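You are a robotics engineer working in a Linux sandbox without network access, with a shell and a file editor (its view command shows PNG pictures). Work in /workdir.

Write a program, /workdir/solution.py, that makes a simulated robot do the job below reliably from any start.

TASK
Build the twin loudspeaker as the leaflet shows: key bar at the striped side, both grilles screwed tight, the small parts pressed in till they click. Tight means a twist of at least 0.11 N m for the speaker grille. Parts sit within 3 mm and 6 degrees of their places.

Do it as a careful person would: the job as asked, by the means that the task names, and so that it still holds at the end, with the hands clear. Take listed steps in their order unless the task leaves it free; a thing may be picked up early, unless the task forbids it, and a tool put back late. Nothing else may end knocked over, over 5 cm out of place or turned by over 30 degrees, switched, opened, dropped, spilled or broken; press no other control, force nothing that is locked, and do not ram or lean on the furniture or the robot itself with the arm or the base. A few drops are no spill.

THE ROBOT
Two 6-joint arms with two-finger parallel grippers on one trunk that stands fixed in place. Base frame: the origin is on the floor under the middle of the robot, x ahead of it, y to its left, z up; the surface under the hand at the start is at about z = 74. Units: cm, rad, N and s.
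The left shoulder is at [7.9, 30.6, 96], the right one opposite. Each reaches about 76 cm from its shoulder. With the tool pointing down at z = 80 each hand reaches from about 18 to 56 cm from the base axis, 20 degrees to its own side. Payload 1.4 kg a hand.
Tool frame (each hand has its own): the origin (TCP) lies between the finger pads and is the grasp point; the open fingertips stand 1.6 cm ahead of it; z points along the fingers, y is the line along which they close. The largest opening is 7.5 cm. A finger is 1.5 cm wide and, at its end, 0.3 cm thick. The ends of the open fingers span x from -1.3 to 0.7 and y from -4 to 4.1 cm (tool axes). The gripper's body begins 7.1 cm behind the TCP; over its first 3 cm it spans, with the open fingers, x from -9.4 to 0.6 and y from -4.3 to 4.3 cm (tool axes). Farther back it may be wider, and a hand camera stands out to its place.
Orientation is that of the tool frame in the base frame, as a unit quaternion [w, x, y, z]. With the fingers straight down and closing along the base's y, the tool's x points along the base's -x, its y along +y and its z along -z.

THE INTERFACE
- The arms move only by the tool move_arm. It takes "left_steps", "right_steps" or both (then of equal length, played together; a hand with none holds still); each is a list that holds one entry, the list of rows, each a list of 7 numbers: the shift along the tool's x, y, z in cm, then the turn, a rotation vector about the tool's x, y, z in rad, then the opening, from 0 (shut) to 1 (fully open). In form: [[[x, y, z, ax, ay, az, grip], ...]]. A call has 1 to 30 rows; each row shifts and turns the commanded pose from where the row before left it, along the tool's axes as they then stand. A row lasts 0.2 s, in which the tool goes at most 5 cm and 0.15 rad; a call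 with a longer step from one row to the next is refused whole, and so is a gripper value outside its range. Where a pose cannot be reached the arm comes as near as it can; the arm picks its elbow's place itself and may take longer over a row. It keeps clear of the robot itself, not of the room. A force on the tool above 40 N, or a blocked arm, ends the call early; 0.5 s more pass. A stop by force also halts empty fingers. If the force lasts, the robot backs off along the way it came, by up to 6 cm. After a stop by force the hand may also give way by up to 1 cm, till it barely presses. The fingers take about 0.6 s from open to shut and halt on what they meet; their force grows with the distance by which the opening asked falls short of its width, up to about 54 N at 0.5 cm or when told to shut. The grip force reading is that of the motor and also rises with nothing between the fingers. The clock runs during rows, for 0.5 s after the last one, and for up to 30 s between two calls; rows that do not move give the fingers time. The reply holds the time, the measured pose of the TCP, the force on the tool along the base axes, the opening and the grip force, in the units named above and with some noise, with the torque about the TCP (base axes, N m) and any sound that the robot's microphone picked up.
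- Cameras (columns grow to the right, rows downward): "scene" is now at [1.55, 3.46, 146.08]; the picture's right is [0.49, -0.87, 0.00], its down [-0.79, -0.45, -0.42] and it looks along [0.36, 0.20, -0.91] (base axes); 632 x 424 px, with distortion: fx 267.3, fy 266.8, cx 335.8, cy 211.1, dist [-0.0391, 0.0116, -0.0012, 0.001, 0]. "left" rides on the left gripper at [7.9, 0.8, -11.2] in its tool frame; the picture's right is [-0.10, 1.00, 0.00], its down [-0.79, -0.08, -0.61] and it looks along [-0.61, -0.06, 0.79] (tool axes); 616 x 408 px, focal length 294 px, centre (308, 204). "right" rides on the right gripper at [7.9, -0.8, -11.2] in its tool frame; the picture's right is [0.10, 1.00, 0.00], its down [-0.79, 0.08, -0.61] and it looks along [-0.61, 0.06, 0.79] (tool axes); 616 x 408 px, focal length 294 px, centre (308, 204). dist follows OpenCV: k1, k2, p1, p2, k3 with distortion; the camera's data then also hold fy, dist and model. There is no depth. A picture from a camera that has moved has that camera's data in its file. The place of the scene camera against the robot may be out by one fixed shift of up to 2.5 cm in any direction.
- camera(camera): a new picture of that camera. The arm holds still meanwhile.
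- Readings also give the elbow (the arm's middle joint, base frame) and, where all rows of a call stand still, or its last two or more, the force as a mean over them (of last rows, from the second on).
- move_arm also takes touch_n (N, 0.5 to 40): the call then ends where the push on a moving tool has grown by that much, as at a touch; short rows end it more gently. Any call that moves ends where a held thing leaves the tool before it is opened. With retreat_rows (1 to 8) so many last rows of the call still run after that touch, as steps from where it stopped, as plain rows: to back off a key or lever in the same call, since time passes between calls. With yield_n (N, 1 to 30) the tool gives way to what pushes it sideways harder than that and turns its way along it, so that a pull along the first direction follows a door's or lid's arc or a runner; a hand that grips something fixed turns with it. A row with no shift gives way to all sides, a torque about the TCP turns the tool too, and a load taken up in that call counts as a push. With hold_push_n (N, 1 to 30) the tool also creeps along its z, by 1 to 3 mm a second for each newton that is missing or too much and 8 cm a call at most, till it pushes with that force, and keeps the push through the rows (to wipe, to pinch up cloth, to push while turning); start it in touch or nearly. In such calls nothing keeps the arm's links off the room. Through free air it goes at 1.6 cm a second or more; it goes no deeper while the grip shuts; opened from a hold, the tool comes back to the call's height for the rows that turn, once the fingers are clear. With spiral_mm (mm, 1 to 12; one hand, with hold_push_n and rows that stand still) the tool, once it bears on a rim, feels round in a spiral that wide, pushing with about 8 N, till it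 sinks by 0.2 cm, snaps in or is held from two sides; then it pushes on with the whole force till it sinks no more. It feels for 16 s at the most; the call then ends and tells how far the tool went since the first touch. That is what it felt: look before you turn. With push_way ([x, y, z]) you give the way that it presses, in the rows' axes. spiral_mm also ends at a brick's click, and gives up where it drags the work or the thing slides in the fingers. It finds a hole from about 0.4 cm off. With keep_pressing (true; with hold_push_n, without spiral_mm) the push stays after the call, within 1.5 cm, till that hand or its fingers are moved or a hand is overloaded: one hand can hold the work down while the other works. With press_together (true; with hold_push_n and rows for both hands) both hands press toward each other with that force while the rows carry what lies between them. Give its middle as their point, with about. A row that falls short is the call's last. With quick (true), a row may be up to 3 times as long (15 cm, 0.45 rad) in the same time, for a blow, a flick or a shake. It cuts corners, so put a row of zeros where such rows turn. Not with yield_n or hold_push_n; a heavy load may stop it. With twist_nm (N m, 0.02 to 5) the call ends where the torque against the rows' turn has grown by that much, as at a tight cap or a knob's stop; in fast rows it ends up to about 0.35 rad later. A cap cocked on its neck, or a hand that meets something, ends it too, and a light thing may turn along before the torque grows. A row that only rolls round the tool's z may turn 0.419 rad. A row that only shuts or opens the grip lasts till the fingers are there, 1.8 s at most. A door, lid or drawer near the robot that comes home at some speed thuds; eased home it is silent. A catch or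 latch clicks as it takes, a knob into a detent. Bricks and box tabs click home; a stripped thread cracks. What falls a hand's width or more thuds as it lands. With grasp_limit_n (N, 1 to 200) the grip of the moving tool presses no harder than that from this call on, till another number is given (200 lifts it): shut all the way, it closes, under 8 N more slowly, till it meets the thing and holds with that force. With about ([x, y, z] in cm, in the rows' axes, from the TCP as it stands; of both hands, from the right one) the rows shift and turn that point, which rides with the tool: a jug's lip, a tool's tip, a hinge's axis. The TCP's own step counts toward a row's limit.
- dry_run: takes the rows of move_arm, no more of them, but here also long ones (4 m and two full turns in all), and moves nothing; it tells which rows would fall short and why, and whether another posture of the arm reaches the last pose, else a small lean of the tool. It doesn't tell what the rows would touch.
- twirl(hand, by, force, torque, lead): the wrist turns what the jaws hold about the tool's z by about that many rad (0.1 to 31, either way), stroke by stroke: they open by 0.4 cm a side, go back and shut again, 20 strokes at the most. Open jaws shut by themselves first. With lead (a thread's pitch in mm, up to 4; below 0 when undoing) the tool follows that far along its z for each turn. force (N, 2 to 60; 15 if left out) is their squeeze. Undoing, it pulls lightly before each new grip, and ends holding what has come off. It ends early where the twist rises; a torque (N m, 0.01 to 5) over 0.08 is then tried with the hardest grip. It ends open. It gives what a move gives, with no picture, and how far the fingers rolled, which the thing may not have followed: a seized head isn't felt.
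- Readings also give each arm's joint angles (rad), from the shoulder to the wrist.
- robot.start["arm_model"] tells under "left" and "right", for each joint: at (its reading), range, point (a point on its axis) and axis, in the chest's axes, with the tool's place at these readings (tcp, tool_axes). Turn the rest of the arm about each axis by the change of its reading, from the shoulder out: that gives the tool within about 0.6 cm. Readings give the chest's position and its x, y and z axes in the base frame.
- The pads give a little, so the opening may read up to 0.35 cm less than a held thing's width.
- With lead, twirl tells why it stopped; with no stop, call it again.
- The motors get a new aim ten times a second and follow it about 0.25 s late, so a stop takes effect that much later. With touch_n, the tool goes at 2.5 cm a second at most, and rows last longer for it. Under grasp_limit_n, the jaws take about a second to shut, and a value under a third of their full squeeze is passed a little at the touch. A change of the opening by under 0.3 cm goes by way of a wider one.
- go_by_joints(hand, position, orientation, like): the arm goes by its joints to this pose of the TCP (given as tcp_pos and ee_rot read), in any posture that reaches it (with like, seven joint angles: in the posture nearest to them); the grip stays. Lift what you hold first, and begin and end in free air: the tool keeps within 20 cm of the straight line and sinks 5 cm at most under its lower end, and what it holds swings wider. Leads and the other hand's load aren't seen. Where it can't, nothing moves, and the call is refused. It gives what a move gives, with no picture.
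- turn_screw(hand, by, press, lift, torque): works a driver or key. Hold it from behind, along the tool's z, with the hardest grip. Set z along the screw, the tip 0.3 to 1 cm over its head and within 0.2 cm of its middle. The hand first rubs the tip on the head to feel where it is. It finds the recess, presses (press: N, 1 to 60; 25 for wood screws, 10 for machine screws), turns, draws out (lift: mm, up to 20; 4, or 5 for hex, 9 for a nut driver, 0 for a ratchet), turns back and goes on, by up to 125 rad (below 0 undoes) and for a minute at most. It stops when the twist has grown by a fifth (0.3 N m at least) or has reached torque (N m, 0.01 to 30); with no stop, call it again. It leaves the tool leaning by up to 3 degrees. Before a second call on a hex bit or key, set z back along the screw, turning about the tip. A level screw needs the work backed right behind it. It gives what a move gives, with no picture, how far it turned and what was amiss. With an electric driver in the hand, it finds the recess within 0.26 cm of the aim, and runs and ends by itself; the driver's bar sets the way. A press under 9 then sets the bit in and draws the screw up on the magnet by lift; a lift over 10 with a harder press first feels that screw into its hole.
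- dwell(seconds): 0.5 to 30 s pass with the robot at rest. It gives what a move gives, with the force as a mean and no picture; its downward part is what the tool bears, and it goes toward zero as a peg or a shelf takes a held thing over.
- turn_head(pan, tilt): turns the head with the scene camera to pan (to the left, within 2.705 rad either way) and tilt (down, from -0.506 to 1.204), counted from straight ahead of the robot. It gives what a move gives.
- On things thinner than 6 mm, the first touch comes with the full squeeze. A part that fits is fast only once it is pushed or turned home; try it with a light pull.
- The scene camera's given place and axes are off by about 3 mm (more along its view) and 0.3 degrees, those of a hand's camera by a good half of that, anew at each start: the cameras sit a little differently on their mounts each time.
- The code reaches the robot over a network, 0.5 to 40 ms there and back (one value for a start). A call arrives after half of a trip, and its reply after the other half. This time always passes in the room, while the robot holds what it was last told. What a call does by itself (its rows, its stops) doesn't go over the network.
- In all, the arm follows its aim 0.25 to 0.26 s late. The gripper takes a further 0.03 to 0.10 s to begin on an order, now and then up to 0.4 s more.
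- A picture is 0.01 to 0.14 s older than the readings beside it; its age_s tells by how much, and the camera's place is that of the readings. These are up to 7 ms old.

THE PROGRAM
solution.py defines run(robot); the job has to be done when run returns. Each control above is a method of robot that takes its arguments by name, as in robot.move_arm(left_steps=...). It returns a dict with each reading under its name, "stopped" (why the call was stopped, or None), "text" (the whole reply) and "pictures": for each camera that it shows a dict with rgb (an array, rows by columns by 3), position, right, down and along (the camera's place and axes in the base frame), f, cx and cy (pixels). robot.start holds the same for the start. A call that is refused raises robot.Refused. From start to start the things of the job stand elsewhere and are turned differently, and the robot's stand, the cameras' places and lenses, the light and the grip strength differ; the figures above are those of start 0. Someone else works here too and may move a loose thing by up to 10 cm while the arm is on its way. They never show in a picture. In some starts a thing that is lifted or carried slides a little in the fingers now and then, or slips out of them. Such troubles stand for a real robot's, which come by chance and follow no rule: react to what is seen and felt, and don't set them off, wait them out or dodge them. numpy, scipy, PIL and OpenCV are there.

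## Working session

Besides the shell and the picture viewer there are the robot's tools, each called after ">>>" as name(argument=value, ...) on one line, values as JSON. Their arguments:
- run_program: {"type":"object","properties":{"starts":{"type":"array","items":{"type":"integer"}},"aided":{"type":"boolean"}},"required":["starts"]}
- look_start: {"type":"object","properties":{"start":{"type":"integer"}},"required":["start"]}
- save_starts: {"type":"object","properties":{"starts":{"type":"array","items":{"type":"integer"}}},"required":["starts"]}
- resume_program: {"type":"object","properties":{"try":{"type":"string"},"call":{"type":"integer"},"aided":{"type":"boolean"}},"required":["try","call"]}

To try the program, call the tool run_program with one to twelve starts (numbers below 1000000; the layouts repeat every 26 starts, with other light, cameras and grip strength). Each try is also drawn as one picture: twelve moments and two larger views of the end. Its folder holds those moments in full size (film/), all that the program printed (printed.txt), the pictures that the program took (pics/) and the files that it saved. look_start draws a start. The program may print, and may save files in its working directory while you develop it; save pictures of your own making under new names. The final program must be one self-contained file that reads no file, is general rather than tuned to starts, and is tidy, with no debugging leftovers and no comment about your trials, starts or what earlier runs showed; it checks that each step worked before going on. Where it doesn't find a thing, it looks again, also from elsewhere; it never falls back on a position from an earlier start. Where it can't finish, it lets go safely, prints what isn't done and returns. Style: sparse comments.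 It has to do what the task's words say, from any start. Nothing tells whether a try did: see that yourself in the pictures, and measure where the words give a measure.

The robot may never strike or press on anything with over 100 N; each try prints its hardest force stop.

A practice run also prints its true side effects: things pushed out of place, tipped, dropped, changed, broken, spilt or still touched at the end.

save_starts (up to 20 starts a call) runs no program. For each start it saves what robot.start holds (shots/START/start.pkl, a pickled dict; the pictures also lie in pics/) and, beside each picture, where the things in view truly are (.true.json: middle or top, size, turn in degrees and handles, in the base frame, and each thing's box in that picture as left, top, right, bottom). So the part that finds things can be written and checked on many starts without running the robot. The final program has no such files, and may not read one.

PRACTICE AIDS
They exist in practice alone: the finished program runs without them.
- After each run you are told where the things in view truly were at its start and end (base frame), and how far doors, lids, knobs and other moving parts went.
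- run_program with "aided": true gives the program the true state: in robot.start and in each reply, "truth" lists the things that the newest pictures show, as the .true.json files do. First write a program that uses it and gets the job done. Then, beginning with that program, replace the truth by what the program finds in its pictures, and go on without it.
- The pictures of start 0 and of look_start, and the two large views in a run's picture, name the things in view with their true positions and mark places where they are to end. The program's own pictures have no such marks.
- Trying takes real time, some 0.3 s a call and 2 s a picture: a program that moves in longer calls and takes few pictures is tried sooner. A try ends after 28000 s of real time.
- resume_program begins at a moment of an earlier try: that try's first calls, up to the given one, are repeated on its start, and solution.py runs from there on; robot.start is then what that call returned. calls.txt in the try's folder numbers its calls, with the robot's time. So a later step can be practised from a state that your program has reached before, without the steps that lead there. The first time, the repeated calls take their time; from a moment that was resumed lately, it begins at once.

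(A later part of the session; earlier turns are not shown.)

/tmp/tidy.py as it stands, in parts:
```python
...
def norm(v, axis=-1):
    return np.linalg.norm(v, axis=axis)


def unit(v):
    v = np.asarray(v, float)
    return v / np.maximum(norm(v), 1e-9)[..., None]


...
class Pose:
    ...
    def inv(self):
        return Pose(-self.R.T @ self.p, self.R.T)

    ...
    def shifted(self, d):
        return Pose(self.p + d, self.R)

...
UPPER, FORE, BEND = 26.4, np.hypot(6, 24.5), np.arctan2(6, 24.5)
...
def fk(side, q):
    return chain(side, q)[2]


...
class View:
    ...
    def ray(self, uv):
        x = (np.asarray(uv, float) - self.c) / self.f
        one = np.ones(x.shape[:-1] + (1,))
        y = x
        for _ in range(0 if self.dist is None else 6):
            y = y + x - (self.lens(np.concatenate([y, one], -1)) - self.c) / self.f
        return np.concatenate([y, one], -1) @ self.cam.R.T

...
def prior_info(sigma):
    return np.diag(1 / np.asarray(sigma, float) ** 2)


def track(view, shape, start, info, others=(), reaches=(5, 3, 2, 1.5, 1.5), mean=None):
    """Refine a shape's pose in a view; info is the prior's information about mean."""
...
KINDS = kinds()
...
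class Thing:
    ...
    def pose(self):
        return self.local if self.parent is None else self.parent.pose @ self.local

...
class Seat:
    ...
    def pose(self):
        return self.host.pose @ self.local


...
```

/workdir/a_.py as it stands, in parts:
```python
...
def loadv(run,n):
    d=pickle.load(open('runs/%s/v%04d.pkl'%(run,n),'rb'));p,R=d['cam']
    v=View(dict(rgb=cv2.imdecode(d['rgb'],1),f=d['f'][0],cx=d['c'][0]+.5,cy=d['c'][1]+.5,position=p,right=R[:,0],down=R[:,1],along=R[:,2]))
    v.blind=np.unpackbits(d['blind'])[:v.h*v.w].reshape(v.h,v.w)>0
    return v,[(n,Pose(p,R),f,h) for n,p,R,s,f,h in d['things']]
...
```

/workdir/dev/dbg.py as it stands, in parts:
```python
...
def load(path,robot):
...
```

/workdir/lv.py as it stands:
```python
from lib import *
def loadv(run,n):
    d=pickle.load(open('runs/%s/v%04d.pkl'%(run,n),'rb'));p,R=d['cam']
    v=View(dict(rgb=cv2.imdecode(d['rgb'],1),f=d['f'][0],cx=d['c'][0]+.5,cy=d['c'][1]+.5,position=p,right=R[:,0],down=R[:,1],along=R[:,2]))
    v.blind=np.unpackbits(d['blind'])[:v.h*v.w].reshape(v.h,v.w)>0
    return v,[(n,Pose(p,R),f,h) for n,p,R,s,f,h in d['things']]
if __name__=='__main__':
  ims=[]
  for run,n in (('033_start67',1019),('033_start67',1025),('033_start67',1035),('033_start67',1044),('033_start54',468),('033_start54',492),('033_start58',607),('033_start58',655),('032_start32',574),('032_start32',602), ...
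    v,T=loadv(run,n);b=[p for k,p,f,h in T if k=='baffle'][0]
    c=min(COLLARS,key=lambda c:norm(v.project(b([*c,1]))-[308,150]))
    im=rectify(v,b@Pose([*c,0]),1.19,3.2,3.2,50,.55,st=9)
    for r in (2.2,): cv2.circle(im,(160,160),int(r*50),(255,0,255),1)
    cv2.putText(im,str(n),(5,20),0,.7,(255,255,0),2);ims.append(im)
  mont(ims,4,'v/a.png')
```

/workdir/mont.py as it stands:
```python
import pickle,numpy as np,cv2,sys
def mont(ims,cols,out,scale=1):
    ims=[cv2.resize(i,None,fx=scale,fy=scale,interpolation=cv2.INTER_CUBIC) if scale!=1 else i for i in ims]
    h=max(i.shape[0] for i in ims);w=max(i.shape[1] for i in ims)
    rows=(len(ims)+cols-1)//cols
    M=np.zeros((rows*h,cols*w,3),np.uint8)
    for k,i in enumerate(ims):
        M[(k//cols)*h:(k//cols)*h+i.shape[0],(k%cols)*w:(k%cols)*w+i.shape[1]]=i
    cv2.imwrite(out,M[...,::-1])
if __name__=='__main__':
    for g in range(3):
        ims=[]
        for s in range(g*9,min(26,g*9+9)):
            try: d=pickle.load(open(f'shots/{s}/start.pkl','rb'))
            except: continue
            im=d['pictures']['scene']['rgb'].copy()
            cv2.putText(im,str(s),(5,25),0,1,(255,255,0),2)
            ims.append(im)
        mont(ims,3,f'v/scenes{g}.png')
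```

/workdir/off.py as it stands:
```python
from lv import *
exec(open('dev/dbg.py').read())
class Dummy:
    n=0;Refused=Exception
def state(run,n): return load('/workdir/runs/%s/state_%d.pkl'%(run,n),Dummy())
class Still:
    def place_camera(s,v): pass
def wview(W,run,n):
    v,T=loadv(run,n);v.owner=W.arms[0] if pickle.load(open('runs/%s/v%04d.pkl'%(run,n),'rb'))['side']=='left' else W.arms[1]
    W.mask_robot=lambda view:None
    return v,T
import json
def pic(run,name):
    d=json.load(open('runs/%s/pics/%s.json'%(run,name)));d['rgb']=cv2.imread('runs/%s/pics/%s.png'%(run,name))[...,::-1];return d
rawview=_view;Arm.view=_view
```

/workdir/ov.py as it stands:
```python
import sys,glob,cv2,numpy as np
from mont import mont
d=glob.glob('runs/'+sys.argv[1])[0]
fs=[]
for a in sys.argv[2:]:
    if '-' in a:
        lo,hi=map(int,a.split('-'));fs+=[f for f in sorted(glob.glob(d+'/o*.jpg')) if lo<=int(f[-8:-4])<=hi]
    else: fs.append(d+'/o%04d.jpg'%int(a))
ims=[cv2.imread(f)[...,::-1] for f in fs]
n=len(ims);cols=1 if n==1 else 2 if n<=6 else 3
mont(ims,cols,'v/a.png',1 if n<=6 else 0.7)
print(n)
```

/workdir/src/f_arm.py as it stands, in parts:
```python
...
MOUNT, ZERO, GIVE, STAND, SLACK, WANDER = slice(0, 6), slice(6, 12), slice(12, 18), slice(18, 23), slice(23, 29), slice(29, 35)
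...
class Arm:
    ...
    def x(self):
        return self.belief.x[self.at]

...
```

```bash
cd /workdir && sed -n '107,125p;209,240p;283,292p;437,449p' runs/047_start178/printed.txt | cut -c1-260; sed -n '304,313p' runs/047_start178/calls.txt | cut -c1-220; ls runs/047_start178/o05[789]*.jpg
```

```text
shift radio at 67.0, -9.5 right pitch 40 [ 44. -20.  74.] tilt 0
  #307 move_arm stopped in row 20 (right hand): the force on the tool passed its limit at 40 N (the readings are from after the stop); the commanded pose is now the measured one
  #311 go_by_joints stopped (right hand): the force on the tool passed its limit at 40 N (the readings are from after the stop); the commanded pose is now the measured one
Looking for the radio again.
Traceback (most recent call last):
  File "solution.py", line 2270, in grasp
    self.recognise(view, thing)
    ~~~~~~~~~~~~~~^^^^^^^^^^^^^
  File "solution.py", line 2251, in recognise
    raise Lost(thing)
<run_path>.Lost: radio at 67.0, -9.5
 312
search ['radio'] [69.  -9.  74.8] 4.70
  rethink radio [67.07 -9.46] 0 1 m0.68 margin 41 of 58 ['0.68/0.61'] [('radio', 40)]
  rethink radio [67.14 -9.34] 0 2 m0.64 margin 78 of 112 ['0.68/0.61', '0.61/0.53'] [('radio', 37)]
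shift radio at 67.1, -9.4 right pitch 46 [ 44. -20.  74.] tilt 0
  grip miss [-0.25  0.12 -0.19]  width 2.5 of 2.24 21.3 331
   held match 0.50 of 124 2 [0.99 0.   2.21] [   1.96    0.45 -150.1 ]  335
  set down [ 1.06  0.39 -0.88] [-0.18 -0.53  0.23]
shift rivet at 71.1, -3.2 right pitch 52 [ 46. -22.  74.] tilt 0
  grip miss [-0.54  0.15  0.08]  width 0.02 of 1.4 0.0 590
Looking for the rivet again.
Traceback (most recent call last):
  File "solution.py", line 2310, in pick
    self.grasp(thing, grip, 50 if thing.kind.mass > 0.1 else 25)
    ~~~~~~~~~~^^^^^^^^^^^^^^^^^^^^^^^^^^^^^^^^^^^^^^^^^^^^^^^^^^
  File "solution.py", line 2294, in grasp
    raise Lost(thing)
<run_path>.Lost: rivet at 71.1, -3.2
 591
search ['rivet'] [69.  -3.  74.8] 4.84
  rethink pad [ 71.95 -11.  ] 101 1 m0.58 margin 10 of 85 ['0.58/0.72'] [('pad', 79)]
  rethink rivet [ 85.5  -28.14] 71 1 m0.55 margin 1 of 7 ['0.55/0.89'] [('rivet', 90)]
  rethink yellow [61.32  3.16] 0 1 m0.23 margin 1 of 9 ['0.23/0.44'] [('yellow', 58)]
  rethink pad [ 72.66 -16.73] 100 1 m0.72 margin 21 of 110 ['0.72/0.65'] [('pad', 91)]
  rethink pad [71.16 -2.79] 0 1 m0.39 margin 9 of 57 ['0.39/0.74'] [('pad', 91)]
  rethink pad [69.67  7.06] 89 1 m0.32 margin 1 of 35 ['0.32/0.62'] [('pad', 0)]
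  rethink pad [69.39 -5.89] 0 1 m0.38 margin 8 of 56 ['0.38/0.49'] [('pad', 91)]
  rethink pad [68.89 -1.1 ] 0 1 m0.36 margin 14 of 41 ['0.36/0.39'] [('pad', 93)]
  rethink pad [69.47 11.89] 0 1 m0.24 margin 1 of 25 ['0.24/0.44'] [('pad', 89)]
  rethink rivet [74.79 -4.89] 0 1 m0.52 margin 1 of 15 ['0.52/0.85'] [('white', 0)]
  rethink white [ 62.41 -17.18] 60 1 m0.90 margin 4 of 4 ['0.90/-0.24'] [('rivet', 70)]
  rethink pad [ 72.38 -10.07] 88 2 m0.39 margin 6 of 62 ['0.58/0.72', '0.14/-0.24'] [('pad', 89)]
  rethink pad [ 72.88 -16.52] 72 2 m0.55 margin 29 of 101 ['0.72/0.65', '0.35/-0.17'] [('pad', 89)]
  rethink yellow [67.17  7.84] 0 1 m0.71 margin 17 of 42 ['0.71/0.86'] [('yellow', 58)]
  rethink rivet [75.71 -4.77] 0 2 m0.42 margin 4 of 16 ['0.52/0.85', '0.31/-0.10'] [('white', 0)]
  rethink yellow [66.87  7.84] 0 2 m0.73 margin 24 of 70 ['0.72/0.86', '0.74/0.82'] [('yellow', 60)]
  rethink rivet [75.5  -4.43] 0 3 m0.39 margin 8 of 18 ['0.51/0.85', '0.31/-0.10', '0.36/-0.10'] [('white', 59)]
search ['rivet'] [75.  36.  74.8] 5.39
search ['rivet'] [48.  33.  74.8] 4.77
search ['rivet'] [66.  66.  74.8] 4.22
search ['rivet'] [ 54.  -39.   74.8] 0.83
search ['rivet'] [ 57.  -51.   74.8] 0.82
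search ['rivet'] [ 30.  -54.   74.8] 0.82
search ['rivet'] [ 81.  -54.   74.8] 0.82
search ['rivet'] [ 81.  -24.   74.8] 0.82
search ['rivet'] [84.  27.  74.8] 0.82
  rethink knob [75.74 -0.78] 38 1 m0.73 margin 0 of 15 ['0.73/-0.09'] [('rivet', 71)]
search ['rivet'] [69.  60.  74.8] 0.81
search ['rivet'] [45.  72.  74.8] 0.68
search ['rivet'] [30.  72.  74.8] 0.25
shift white at 65.8, -25.5 right pitch 26 [ 48. -30.  74.] tilt 0
  grip miss [-0.05 -0.09 -0.44]  width 0.02 of 1.4 41.8 1278
Looking for the white again.
Traceback (most recent call last):
  File "solution.py", line 2310, in pick
    self.grasp(thing, grip, 50 if thing.kind.mass > 0.1 else 25)
    ~~~~~~~~~~^^^^^^^^^^^^^^^^^^^^^^^^^^^^^^^^^^^^^^^^^^^^^^^^^^
  File "solution.py", line 2294, in grasp
    raise Lost(thing)
<run_path>.Lost: white at 65.8, -25.5
 1279
search ['white'] [ 66.  -27.   74.8] 4.71
  rethink pad [ 72.73 -11.49] 0 1 m0.41 margin 13 of 34 ['0.41/0.45'] [('pad', 89)]
304 463.1 s move_arm
305 469.6 s move_arm
306 476.1 s move_arm
307 480.9 s move_arm
308 483.5 s move_arm
309 484.2 s go_by_joints
310 485.7 s move_arm
311 486.9 s go_by_joints
312 486.9 s camera
313 489.4 s move_arm
runs/047_start178/o0573.jpg
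runs/047_start178/o0576.jpg
runs/047_start178/o0582.jpg
runs/047_start178/o0589.jpg
runs/047_start178/o0594.jpg
runs/047_start178/o0596.jpg
runs/047_start178/o0598.jpg
```

```bash
cd /workdir && python ov.py 047_start178 574-592
```

```text
3
```

View /workdir/v/a.png

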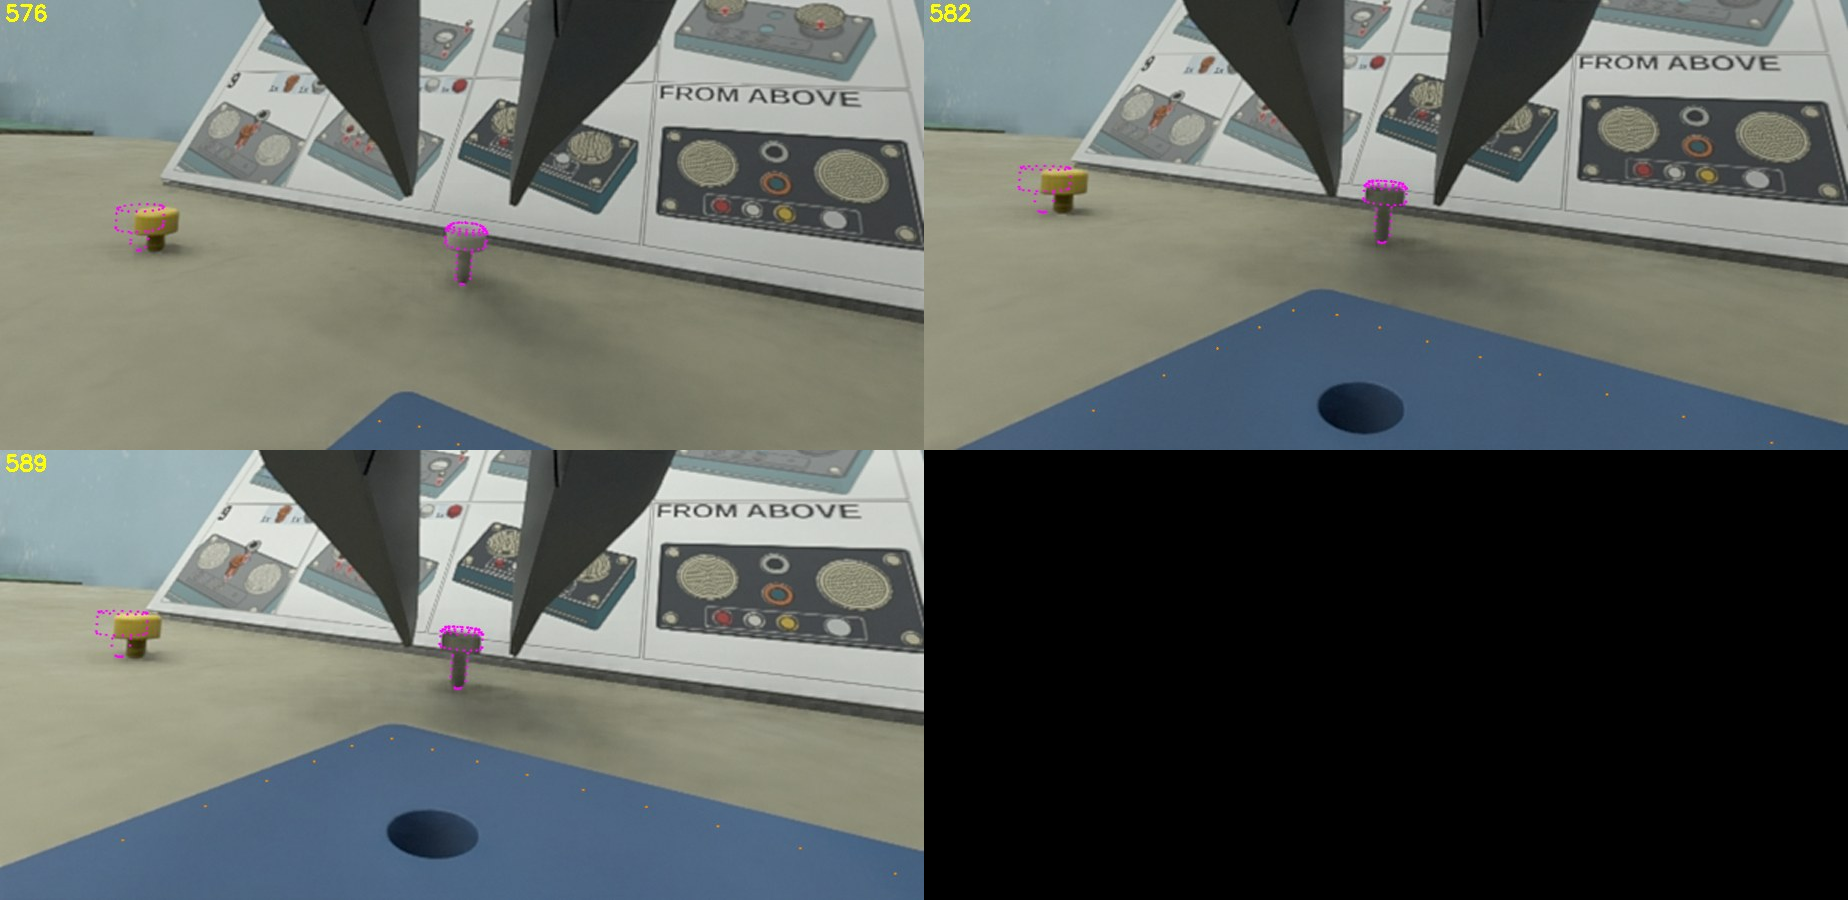

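```bash
cd /workdir && cat > s5.py <<'E'
from off import *
run='047_start178'
A=pickle.load(open('runs/%s/aims.pkl'%run,'rb'))
for a in A:
    if 303<=a[0]<=331 or 574<=a[0]<=591 or 1255<=a[0]<=1279:
        n,side,ok,aim,q,bias,F,T=a
        print(n,side,ok,'tcp',fk(side,q).p,'elbow %.2f'%(q[2]-BEND),'lag',np.degrees(aim-q).round(1),'F',F)
for n in (71,110,302,385,573,750,1253,1411):
    W=state(run,n);print(n,[(t,round(np.degrees(t.pose.yaw),1)) for t in W.things if t.name in('rack','leaflet','yellow','white')], W.arms[1].x[ZERO]*57.3,W.arms[1].x[GIVE]*100,W.arms[1].x[STAND])
E
python s5.py
```

```text
303 left True tcp [  7.6   53.65 107.73] elbow 1.37 lag [-0.   0.1 -0.4  0.7 -0.2  0.5] F [0.2 1.3 0.9]
307 right False tcp [65.56 -7.9  77.45] elbow 0.30 lag [0. 0. 0. 0. 0. 0.] F [ 9.1  3.9 -4. ]
308 right True tcp [65.49 -7.84 82.64] elbow 0.45 lag [ 0.1  1.  -0.1  1.1  0.1  0.2] F [12.7  6.7 -0.6]
309 right 2 tcp [65.6  -7.84 82.97] elbow 0.45 lag [ 0.   0.5 -0.4  0.5  0.   0. ] F [-6.5 -2.4  0.4]
310 right True tcp [67.32 -7.05 81.2 ] elbow 0.25 lag [ 0.   0.5  1.   0.1  0.2 -0. ] F [-11.9  -5.5   2.1]
311 right 2 tcp [65.77 -7.73 77.74] elbow 0.31 lag [ 0.  -0.6 -2.7  0.2  0.2 -0.1] F [11.6  4.2 -2.5]
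313 right True tcp [64.49 -8.15 80.48] elbow 0.48 lag [ 0.1 -0.1 -1.9  0.3  0.2  0.2] F [10.9  4.2 -1.5]
314 right True tcp [64.33 -8.23 84.17] elbow 0.42 lag [ 0.   0.5 -1.8  0.4  0.1  0. ] F [ 2.4  1.1 -0.5]
315 right 2 tcp [64.37 -8.23 84.2 ] elbow 0.42 lag [ 0.  -0.1  0.3 -0.1  0.1  0. ] F [2.  1.7 0. ]
316 right True tcp [ 60.58 -10.15  85.19] elbow 1.11 lag [-0.1 -0.8  0.2 -0.  -0.2 -0.4] F [ 9.9  4.1 -0.7]
318 right True tcp [64.86 -9.93 81.01] elbow 0.71 lag [-0.1  0.9 -1.9  1.6 -0.1 -0.4] F [-13.4  -3.1   0.6]
320 right True tcp [66.9  -7.09 80.58] elbow 0.58 lag [ 0.1  0.4  0.4 -0.4  0.2  0.2] F [5.5 2.7 1.2]
321 right 2 tcp [66.89 -7.1  80.54] elbow 0.58 lag [ 0.1  0.4  0.3 -0.4  0.2  0.2] F [3.5 1.6 0.5]
323 right True tcp [66.83 -6.73 78.41] elbow 0.60 lag [ 0.2  0.9  0.6 -0.9  0.1 -0.1] F [0.9 0.4 0.8]
324 right True tcp [66.83 -6.64 77.8 ] elbow 0.61 lag [ 0.1  1.  -0.9  0.2 -0.1  0. ] F [-12.2  -6.    2. ]
325 right True tcp [66.83 -6.67 78.09] elbow 0.61 lag [-0.1 -1.2  0.2 -0.5 -0.  -0.5] F [ 0.  -0.5 -1.9]
326 right True tcp [66.89 -6.72 77.83] elbow 0.62 lag [ 0.1 -0.4 -0.6  0.3  0.1 -0.4] F [13.1  6.7 -3.7]
327 right True tcp [66.68 -6.84 77.95] elbow 0.62 lag [ 0.  -1.1 -0.4 -0.1 -0.1  0.1] F [ 4.5  1.7 -3.3]
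328 right True tcp [66.85 -6.7  77.98] elbow 0.62 lag [ 0.2 -0.6  0.  -0.3  0.4  0.1] F [ 8.4  4.  -2. ]
329 right True tcp [66.9  -6.66 78.23] elbow 0.62 lag [ 0.1 -1.  -0.1 -0.1 -0.1 -0.2] F [10.3  6.4 -3.2]
574 right True tcp [70.28 -1.14 81.29] elbow 0.40 lag [0.  0.  0.1 0.2 0.2 0.4] F [-0.7 -0.1  0.7]
575 right 2 tcp [70.13 -1.18 80.93] elbow 0.41 lag [ 0.  -0.  -0.3  0.2  0.2  0.3] F [ 3.3  1.9 -1. ]
577 right True tcp [70.28 -1.43 79.16] elbow 0.41 lag [-0.2  0.7  0.1 -0.9  0.1  0.1] F [-11.7  -5.    2.8]
578 right True tcp [70.45 -1.38 79.15] elbow 0.41 lag [-0.   0.8  0.1 -1.1  0.1  0.1] F [-13.5  -5.8   3.2]
579 right True tcp [70.57 -1.17 79.27] elbow 0.41 lag [-0.2 -0.   0.3 -0.5 -0.2  0.2] F [ 5.8  2.  -2. ]
580 right True tcp [70.39 -1.24 79.03] elbow 0.41 lag [-0.  -0.1 -0.   0.  -0.2  0.1] F [-10.6  -4.9   1.4]
581 right True tcp [70.45 -1.12 79.28] elbow 0.41 lag [-0.1  0.  -0.  -0.5 -0.4 -0.1] F [-9.9 -4.6  0.4]
583 right True tcp [70.15 -1.31 77.9 ] elbow 0.42 lag [ 0.   0.  -0.6  0.4  0.2 -0. ] F [5.7 3.  0.9]
584 right True tcp [70.13 -1.21 78.83] elbow 0.44 lag [-0.1 -0.6 -1.2  0.1  0.1  0.1] F [14.2  5.9 -4.3]
585 right True tcp [70.26 -1.23 78.7 ] elbow 0.45 lag [ 0.  -0.4 -0.6 -0.1 -0.  -0.3] F [ 3.   0.9 -0.5]
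586 right True tcp [70.33 -1.14 79.05] elbow 0.45 lag [-0.  -0.9 -0.3  0.2  0.1 -0. ] F [ 2.6 -0.1 -1.1]
587 right True tcp [70.34 -1.16 79.02] elbow 0.45 lag [-0.  -0.3 -0.4 -0.1 -0.  -0.4] F [ 1.3  0.  -0.1]
588 right True tcp [70.43 -1.15 79.17] elbow 0.45 lag [ 0.  -0.2 -0.  -0.3 -0.  -0. ] F [ 2.1  0.3 -0.4]
1256 right True tcp [ 66.45 -24.23  79.62] elbow 0.44 lag [ 0.1 -0.5  0.8 -0.5  0.2 -0.1] F [4.9 1.  0.9]
1257 right 2 tcp [ 66.36 -24.2   79.53] elbow 0.45 lag [ 0.1 -0.3  0.3 -0.2  0.2 -0.1] F [-2.8 -0.3  0.4]
1259 right True tcp [ 66.79 -24.07  77.94] elbow 0.48 lag [ 0.2  0.1  0.8 -0.7  0.2 -0.1] F [5.1 0.5 0.5]
1260 right True tcp [ 67.09 -23.99  78.37] elbow 0.48 lag [ 0.1  0.1  0.6 -0.8 -0.2 -0.1] F [-1.5  0.6 -0.2]
1261 right True tcp [ 66.89 -24.02  77.48] elbow 0.46 lag [ 0.  -0.2  1.1 -0.3 -0.   0.2] F [10.2  1.2 -0.6]
1262 right True tcp [ 66.96 -24.    78.4 ] elbow 0.45 lag [-0.  -0.9  0.6 -0.5 -0.1  0. ] F [-6.3 -1.5 -0.1]
1263 right True tcp [ 67.2  -24.05  78.12] elbow 0.42 lag [ 0.1 -0.   1.8 -1.1 -0.  -0.1] F [-0.6 -1.4  1.7]
1264 right True tcp [ 66.84 -24.14  77.79] elbow 0.42 lag [ 0.1  0.5  0.1 -0.  -0.  -0.1] F [-15.8  -1.    0.8]
1265 right True tcp [ 67.33 -24.07  78.63] elbow 0.40 lag [ 0.   0.2  1.2 -0.7  0.   0.2] F [-9.  -0.8  0.3]
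1266 right True tcp [ 66.9  -24.1   77.83] elbow 0.40 lag [-0.   0.4  0.3 -0.  -0.   0. ] F [6.  0.7 0.6]
1267 right True tcp [ 66.93 -24.07  77.86] elbow 0.38 lag [-0.  -0.5  1.1 -0.8  0.   0.3] F [ 8.   0.2 -1.2]
1269 right True tcp [ 67.04 -24.12  78.01] elbow 0.40 lag [ 0.1 -0.6 -1.1  0.2  0.   0. ] F [-7.8 -0.7 -0.8]
1270 right True tcp [ 67.13 -24.04  78.07] elbow 0.39 lag [-0.  -1.1  0.   0.1  0.   0.2] F [12.5  0.7 -1.2]
1271 right True tcp [ 67.03 -23.99  77.79] elbow 0.41 lag [-0.1 -0.2 -0.9  0.7 -0.  -0.2] F [-6.6 -0.4 -0.2]
1272 right True tcp [ 66.85 -24.03  77.95] elbow 0.41 lag [-0.  -1.  -0.1 -0.  -0.1 -0.4] F [ 0.1  0.5 -2.6]
1273 right True tcp [ 67.29 -24.03  78.13] elbow 0.40 lag [ 0.1 -0.7  0.5 -0.1  0.1 -0.1] F [13.8  0.9 -2.2]
1274 right True tcp [ 66.83 -24.07  77.61] elbow 0.42 lag [-0.  -0.3 -0.7  0.5 -0.  -0. ] F [ 9.5  1.  -0.7]
1275 right True tcp [ 67.08 -24.05  78.35] elbow 0.40 lag [ 0.  -1.   0.6 -0.5  0.  -0. ] F [ 9.4  0.3 -2. ]
1276 right True tcp [ 66.99 -24.04  78.13] elbow 0.41 lag [-0.   0.7 -0.2  0.   0.   0. ] F [-0.1 -0.5  0.1]
71 [(leaflet at 87.6, 2.8, np.float64(4.8)), (rack at 58.1, -16.0, np.float64(89.1)), (yellow at 66.6, 7.8, np.float64(-0.0)), (white at 65.7, -25.5, np.float64(-0.0))] [-1.03  1.07 -0.79  6.42  0.58 -2.43] [ 0.    0.05 -0.02  0.18  1.68  1.13] [ 0.83  0.17 -0.59  0.   -0.02]
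110 [(leaflet at 87.6, 2.8, np.float64(4.8)), (rack at 58.1, -16.0, np.float64(89.1)), (yellow at 66.6, 7.7, np.float64(-0.0)), (white at 65.7, -25.5, np.float64(-0.0))] [-1.05  1.05 -0.79  6.43  0.59 -2.43] [ 0.    0.05 -0.03  0.19  1.65  1.13] [ 0.87  0.16 -0.6   0.   -0.02]
302 [(leaflet at 87.6, 2.7, np.float64(4.8)), (rack at 58.1, -16.1, np.float64(89.0)), (yellow at 66.6, 7.7, np.float64(-0.0)), (white at 65.7, -25.6, np.float64(-0.0))] [-1.1   1.05 -0.79  6.43  0.58 -2.44] [ 0.    0.05 -0.02  0.2   1.65  1.13] [ 0.84  0.15 -0.6   0.   -0.02]
385 [(leaflet at 87.6, 2.7, np.float64(4.8)), (rack at 58.1, -16.1, np.float64(89.0)), (yellow at 66.6, 7.7, np.float64(-0.0)), (white at 65.7, -25.5, np.float64(0.0))] [-1.12  0.87 -0.94  6.51  0.56 -2.42] [ 0.    0.07 -0.02  0.41  1.34  1.13] [ 0.86  0.17 -0.68  0.   -0.02]
573 [(leaflet at 87.6, 2.7, np.float64(4.8)), (rack at 58.1, -16.1, np.float64(89.0)), (yellow at 66.6, 7.7, np.float64(-0.0)), (white at 65.7, -25.5, np.float64(0.0))] [-1.18  0.79 -0.85  6.39  0.52 -2.43] [0.   0.08 0.01 0.48 1.53 1.14] [ 0.87  0.2  -0.67  0.   -0.02]
750 [(leaflet at 87.6, 2.7, np.float64(4.8)), (rack at 58.1, -16.1, np.float64(89.0)), (white at 65.7, -25.5, np.float64(0.0)), (yellow at 66.6, 7.7, np.float64(0.0))] [-1.13  0.88 -0.89  6.13  0.52 -2.38] [0.   0.06 0.11 0.58 1.67 1.2 ] [ 0.94  0.22 -0.59  0.   -0.02]
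1253 [(leaflet at 87.6, 2.7, np.float64(4.8)), (rack at 58.1, -16.1, np.float64(89.0)), (white at 65.8, -25.5, np.float64(0.0)), (yellow at 32.7, 8.0, np.float64(-19.3))] [-1.12  0.87 -0.71  6.14  0.53 -2.37] [0.   0.08 0.03 0.67 1.72 1.19] [ 0.94  0.2  -0.59  0.   -0.02]
1411 [(leaflet at 87.6, 2.7, np.float64(4.8)), (rack at 58.2, -16.0, np.float64(89.0)), (yellow at 32.6, 8.0, np.float64(-19.4)), (white at 31.9, 10.7, np.float64(73.4))] [-1.12  0.93 -1.08  6.32  0.58 -2.41] [0.   0.08 0.07 0.9  1.4  1.1 ] [ 0.92  0.22 -0.61  0.   -0.02]
```

```bash
cd /workdir && python ov.py 047_start178 312 315 317 322 594 596 598 600 602 604 2>&1 | tail -1; ls runs/047_start178/o03[0-3]*.jpg runs/047_start178/o060*.jpg | cut -d/ -f3 | tr '\n' ' '
```

```text
TypeError: 'NoneType' object is not subscriptable
o0302.jpg o0312.jpg o0317.jpg o0319.jpg o0322.jpg o0330.jpg o0335.jpg o0600.jpg o0608.jpg 
```

```bash
cd /workdir && cat > s6.py <<'E'
from off import *
import glob
def go(run,ns,name):
  for n in ns:
    v,T=loadv(run,n)
    L=pickle.load(open('runs/%s/v%04d.pkl'%(run,n),'rb'))['things']
    pose=min([Pose(a[1],a[2]) for a in L if a[0]==name],key=lambda p:norm(p.p-v.cam([0,0,15])))
    K=KINDS[name];ray=unit(pose(K.centre)-v.cam.p);out=[]
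    for d in np.arange(-2,2.1,.5):
        info=np.linalg.inv(np.diag([.15**2]*3+[.002**2]*3));info[:3,:3]+=np.outer(ray,ray)*1e5
        f=track(v,K.shape,pose.shifted(d*ray),info,(),(3,2,1.5,1.5));out.append('%.2f'%f.match)
    f=track(v,K.shape,pose,prior_info([1,1,1,.002,.002,.002]),(),(3,2,1.5,1.5,1.5))
    S=np.linalg.inv(f.info[:3,:3]+np.eye(3)*1e-3)
    print(n,name,pose.p,'ray z %.2f dist %.1f'%(ray[2],norm(pose.p-v.cam.p)),' '.join(out),'free: along %.2f +- %.2f'%((f.pose.p-pose.p)@ray,np.sqrt(ray@S@ray)))
have=lambda run,a,b:[n for n in sorted(int(f[-8:-4]) for f in glob.glob('runs/%s/v[0-9]*.pkl'%run)) if a<=n<=b]
run='047_start178'
go(run,have(run,575,590),'rivet');go(run,have(run,1256,1278),'white');go(run,have(run,1180,1200),'yellow');go(run,have(run,320,331),'radio');go(run,have(run,530,542),'rivet');go(run,have(run,1412,1418),'red')
E
python s6.py; python ov.py 047_start178 312 330 1258 1268 1277 594
```

```text
576 rivet [71.07 -3.19 73.99] ray z -0.25 dist 15.7 0.34 0.45 0.48 0.46 0.55 0.68 0.74 0.59 0.58 free: along 0.83 +- 0.10
582 rivet [71.07 -3.19 73.99] ray z -0.14 dist 14.9 0.37 0.36 0.35 0.39 0.45 0.53 0.65 0.70 0.59 free: along 1.26 +- 0.10
589 rivet [71.08 -3.19 73.99] ray z -0.12 dist 14.8 0.36 0.35 0.31 0.38 0.48 0.59 0.67 0.71 0.59 free: along 1.28 +- 0.09
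1258 white [ 65.77 -25.52  73.98] ray z -0.60 dist 16.8 0.39 0.43 0.45 0.48 0.58 0.57 0.47 0.52 0.51 free: along 0.22 +- 0.14
1268 white [ 65.78 -25.52  73.98] ray z -0.54 dist 15.3 0.18 0.32 0.32 0.36 0.46 0.62 0.63 0.56 0.47 free: along 0.90 +- 0.15
1277 white [ 65.78 -25.52  73.98] ray z -0.55 dist 15.4 0.33 0.36 0.34 0.36 0.41 0.51 0.52 0.56 0.51 free: along 0.92 +- 0.17
1185 yellow [66.64  7.72 73.99] ray z -0.47 dist 16.3 0.17 0.22 0.38 0.54 0.69 0.63 0.47 0.33 0.28 free: along 0.16 +- 0.12
1195 yellow [66.63  7.71 73.99] ray z -0.32 dist 14.9 0.25 0.31 0.34 0.47 0.56 0.45 0.35 0.35 0.33 free: along 0.03 +- 0.12
1199 yellow [66.63  7.71 73.99] ray z -0.33 dist 14.9 0.25 0.31 0.37 0.46 0.55 0.42 0.35 0.35 0.35 free: along -0.03 +- 0.12
322 radio [67.17 -9.31 74.  ] ray z -0.39 dist 15.9 0.24 0.30 0.36 0.42 0.52 0.58 0.45 0.40 0.37 free: along 0.38 +- 0.11
330 radio [67.17 -9.31 74.  ] ray z -0.23 dist 15.0 0.24 0.29 0.32 0.31 0.38 0.38 0.22 0.21 0.22 free: along 0.33 +- 0.13
531 rivet [ 48.53 -30.67  73.99] ray z -0.83 dist 18.5 0.39 0.39 0.45 0.64 0.72 0.63 0.49 0.46 0.47 free: along 0.03 +- 0.12
537 rivet [ 48.53 -30.67  73.99] ray z -0.75 dist 15.9 0.36 0.41 0.49 0.55 0.56 0.56 0.43 0.35 0.34 free: along -0.01 +- 0.14
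542 rivet [42.93  1.08 80.44] ray z -0.75 dist 16.0 0.40 0.40 0.45 0.58 0.70 0.60 0.44 0.41 0.39 free: along 0.07 +- 0.11
1414 red [ 32.13 -20.07  73.99] ray z -0.82 dist 18.0 0.29 0.34 0.40 0.59 0.81 0.84 0.70 0.55 0.49 free: along 0.31 +- 0.12
1417 red [ 32.13 -20.07  73.99] ray z -0.75 dist 15.7 0.19 0.27 0.34 0.42 0.63 0.78 0.67 0.48 0.41 free: along 0.49 +- 0.11
6
```

View /workdir/v/a.png

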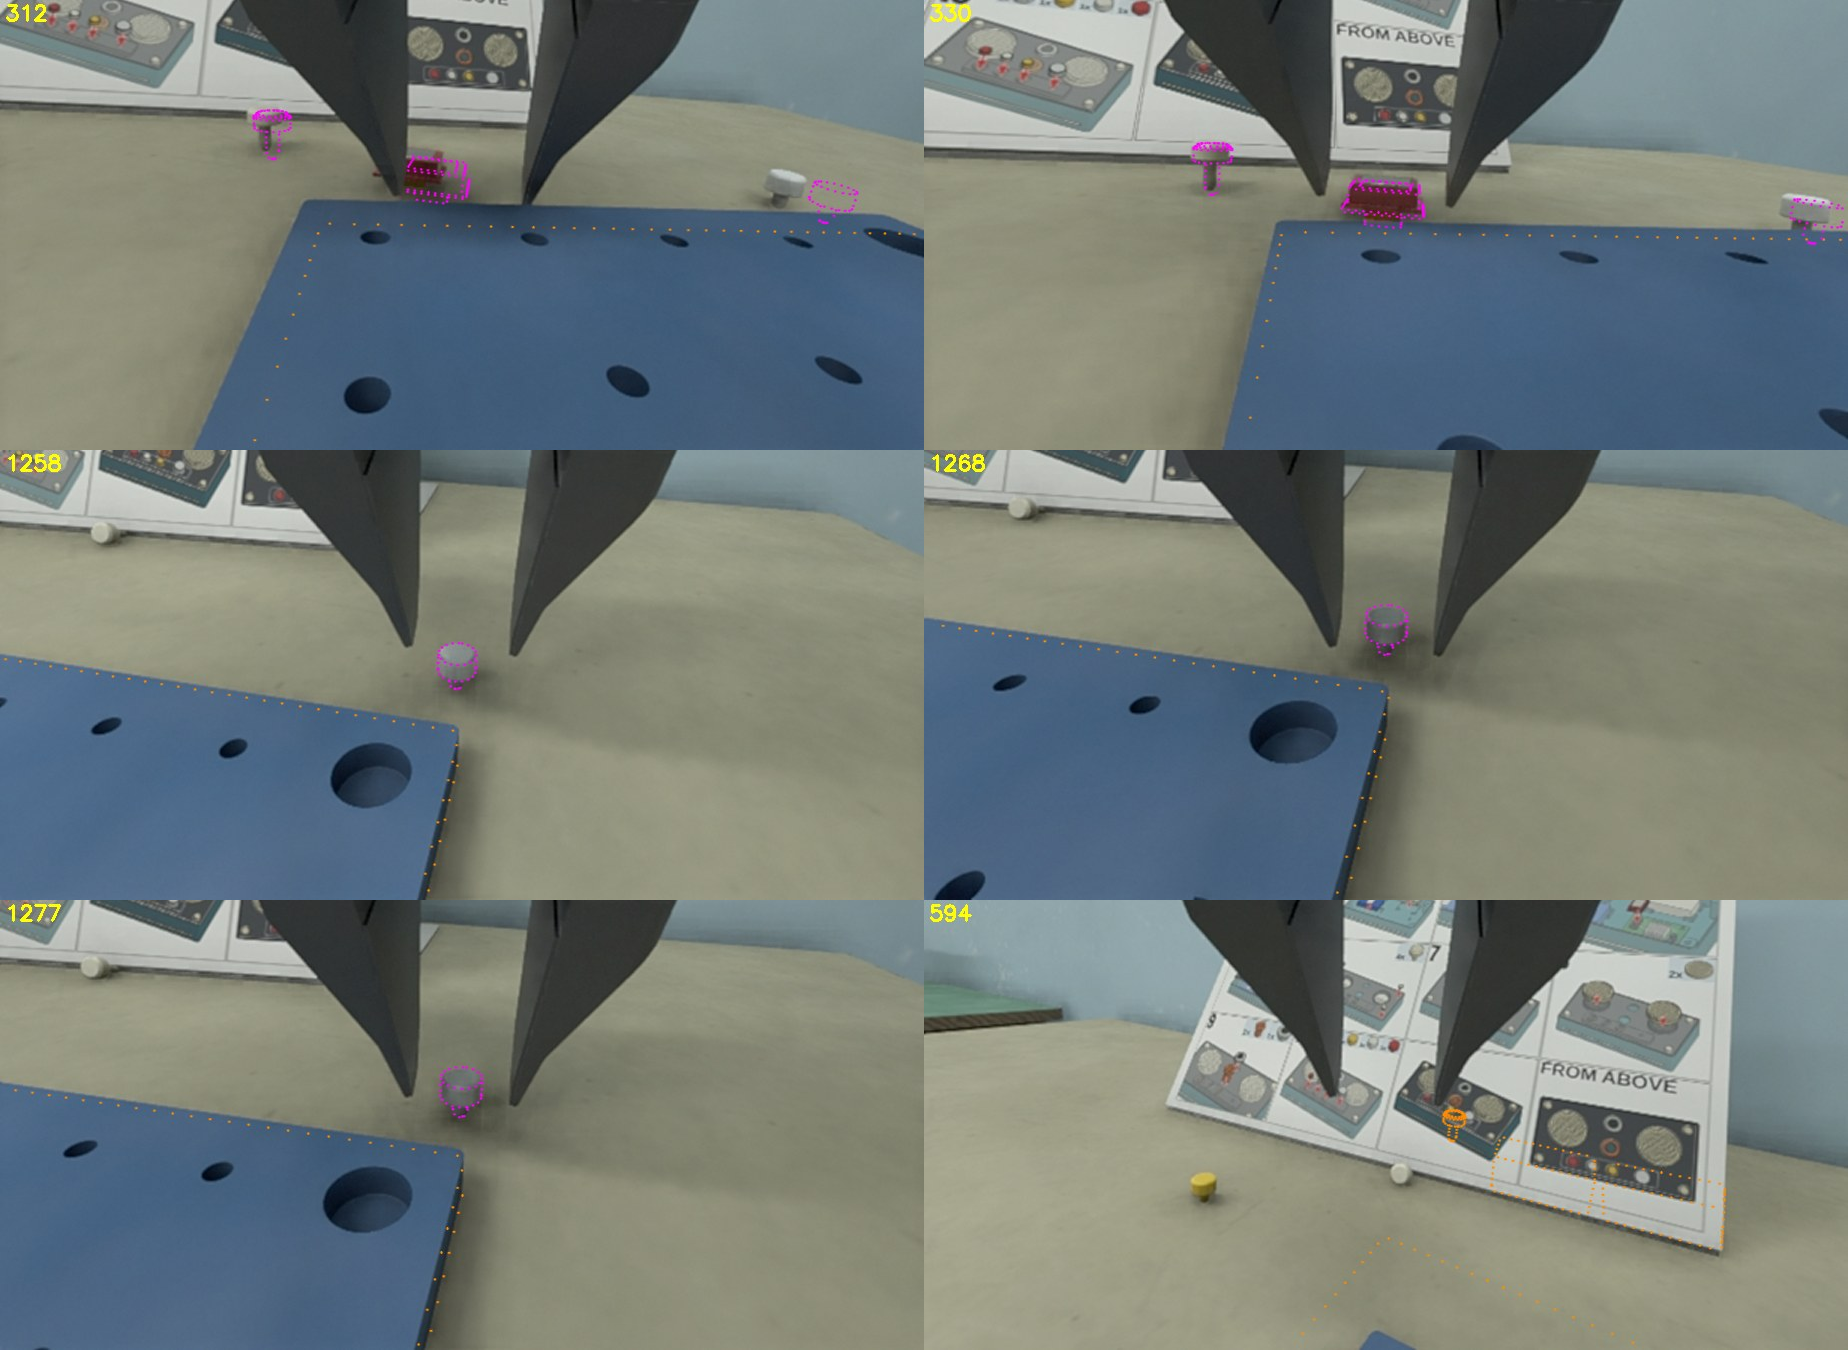

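```bash
cd /workdir && cat > s7.py <<'E'
from off import *
import glob
run='047_start178'
A=pickle.load(open('runs/%s/aims.pkl'%run,'rb'))
for a in A:
    if 588<=a[0]<=612:
        n,side,ok,aim,q,bias,F,T=a
        print(n,side,ok,'tcp',fk(side,q).p,'q',q,'lag',np.degrees(aim-q).round(1),'F',F)
print(sorted(glob.glob('runs/%s/pics/59*'%run))[:12])
for n in (589,594,596,598,600):
    v,T=loadv(run,n);print(n,v.cam.p,v.cam.R[:,2])
    for f in glob.glob('runs/%s/pics/%d_*.json'%(run,n)): d=json.load(open(f));print('  ',d['position'],d['along'],d.get('age_s'))
E
python s7.py; sed -n '589,602p' runs/047_start178/calls.txt; python ov.py 047_start178 594 596 598 600
```

```text
588 right True tcp [70.43 -1.15 79.17] q [0.42 1.36 0.69 0.06 1.56 0.05] lag [ 0.  -0.2 -0.  -0.3 -0.  -0. ] F [ 2.1  0.3 -0.4]
592 right True tcp [70.51 -1.04 82.34] q [0.42 1.3  0.69 0.11 1.56 0.05] lag [-0.1 -0.8 -0.3  0.4 -0.1 -0. ] F [-8.6 -4.4  0. ]
593 right True tcp [60.7  -4.63 85.48] q [0.43 0.89 1.18 0.3  1.55 0.04] lag [ 0.1 -0.7  0.4  0.2 -0.  -0.1] F [ 9.7  4.9 -1. ]
595 right True tcp [ 67.44 -19.46  84.07] q [ 0.11  1.08  0.87  0.5   1.26 -0.37] lag [-0.1  0.4 -0.2  0.2 -0.4 -0.1] F [-12.3  -0.7  -0.3]
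597 right True tcp [62.84 -2.3  87.65] q [0.5  1.12 0.65 0.68 1.86 0.48] lag [ 0.2  0.7 -0.2  0.2  0.5  0.3] F [-12.3  -7.1  -0.6]
599 right True tcp [64.43 -7.18 87.09] q [0.36 1.02 0.88 0.49 1.55 0.04] lag [-0.2 -0.8 -0.6  0.2 -0.1 -0.3] F [3.5 3.1 0.3]
602 right True tcp [  7.61 -53.67 107.92] q [-1.5  -0.21  1.6   1.4   1.57 -0.01] lag [-0.  -0.1  0.2  0.3  0.3  0.4] F [ 1.  -3.2  3.5]
607 left True tcp [27.25 65.18 87.36] q [-1.03  0.64  1.38  0.99  1.58  0.03] lag [ 0.2  1.  -1.4 -0.   0.3  0.2] F [-4.7 -5.5 -0.2]
609 left True tcp [  7.55  53.54 107.98] q [-1.51 -0.21  1.6   1.4   1.56 -0.01] lag [0.3 0.1 0.3 0.  0.1 0.2] F [1.1 3.4 3.6]
610 right True tcp [ 58.83 -24.41  87.06] q [0.1  0.78 1.22 0.64 1.56 0.05] lag [ 0.   0.3  0.3 -0.3 -0.2 -0.4] F [-10.8  -1.    0.2]
612 right True tcp [  7.8  -53.7  107.98] q [-1.49 -0.2   1.59  1.4   1.57 -0.  ] lag [-0.5 -0.4  0.7 -0.   0.  -0.2] F [ 0.3 -3.7  3. ]
['runs/047_start178/pics/590_right.json', 'runs/047_start178/pics/590_right.png', 'runs/047_start178/pics/595_right.json', 'runs/047_start178/pics/595_right.png']
589 [58.   -9.4  77.12] [ 0.9   0.44 -0.  ]
594 [ 48.61 -12.81  87.7 ] [ 0.86  0.44 -0.26]
596 [ 56.09 -28.99  86.53] [ 0.76  0.59 -0.27]
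598 [49.27 -4.96 90.02] [ 0.96  0.01 -0.26]
600 [ 51.78 -14.46  89.46] [ 0.88  0.39 -0.27]
   [35.32, -3.76, 91.51] [0.5733, 0.5657, -0.5928] 0.043
589 835.4 s camera
590 838.4 s move_arm
591 839.8 s move_arm
592 840.9 s move_arm
593 842.6 s move_arm
594 842.6 s camera
595 859.2 s move_arm
596 859.2 s camera
597 869.3 s move_arm
598 869.3 s camera
599 874.0 s move_arm
600 874.0 s camera
601 883.3 s move_arm
602 884.2 s move_arm
4
```

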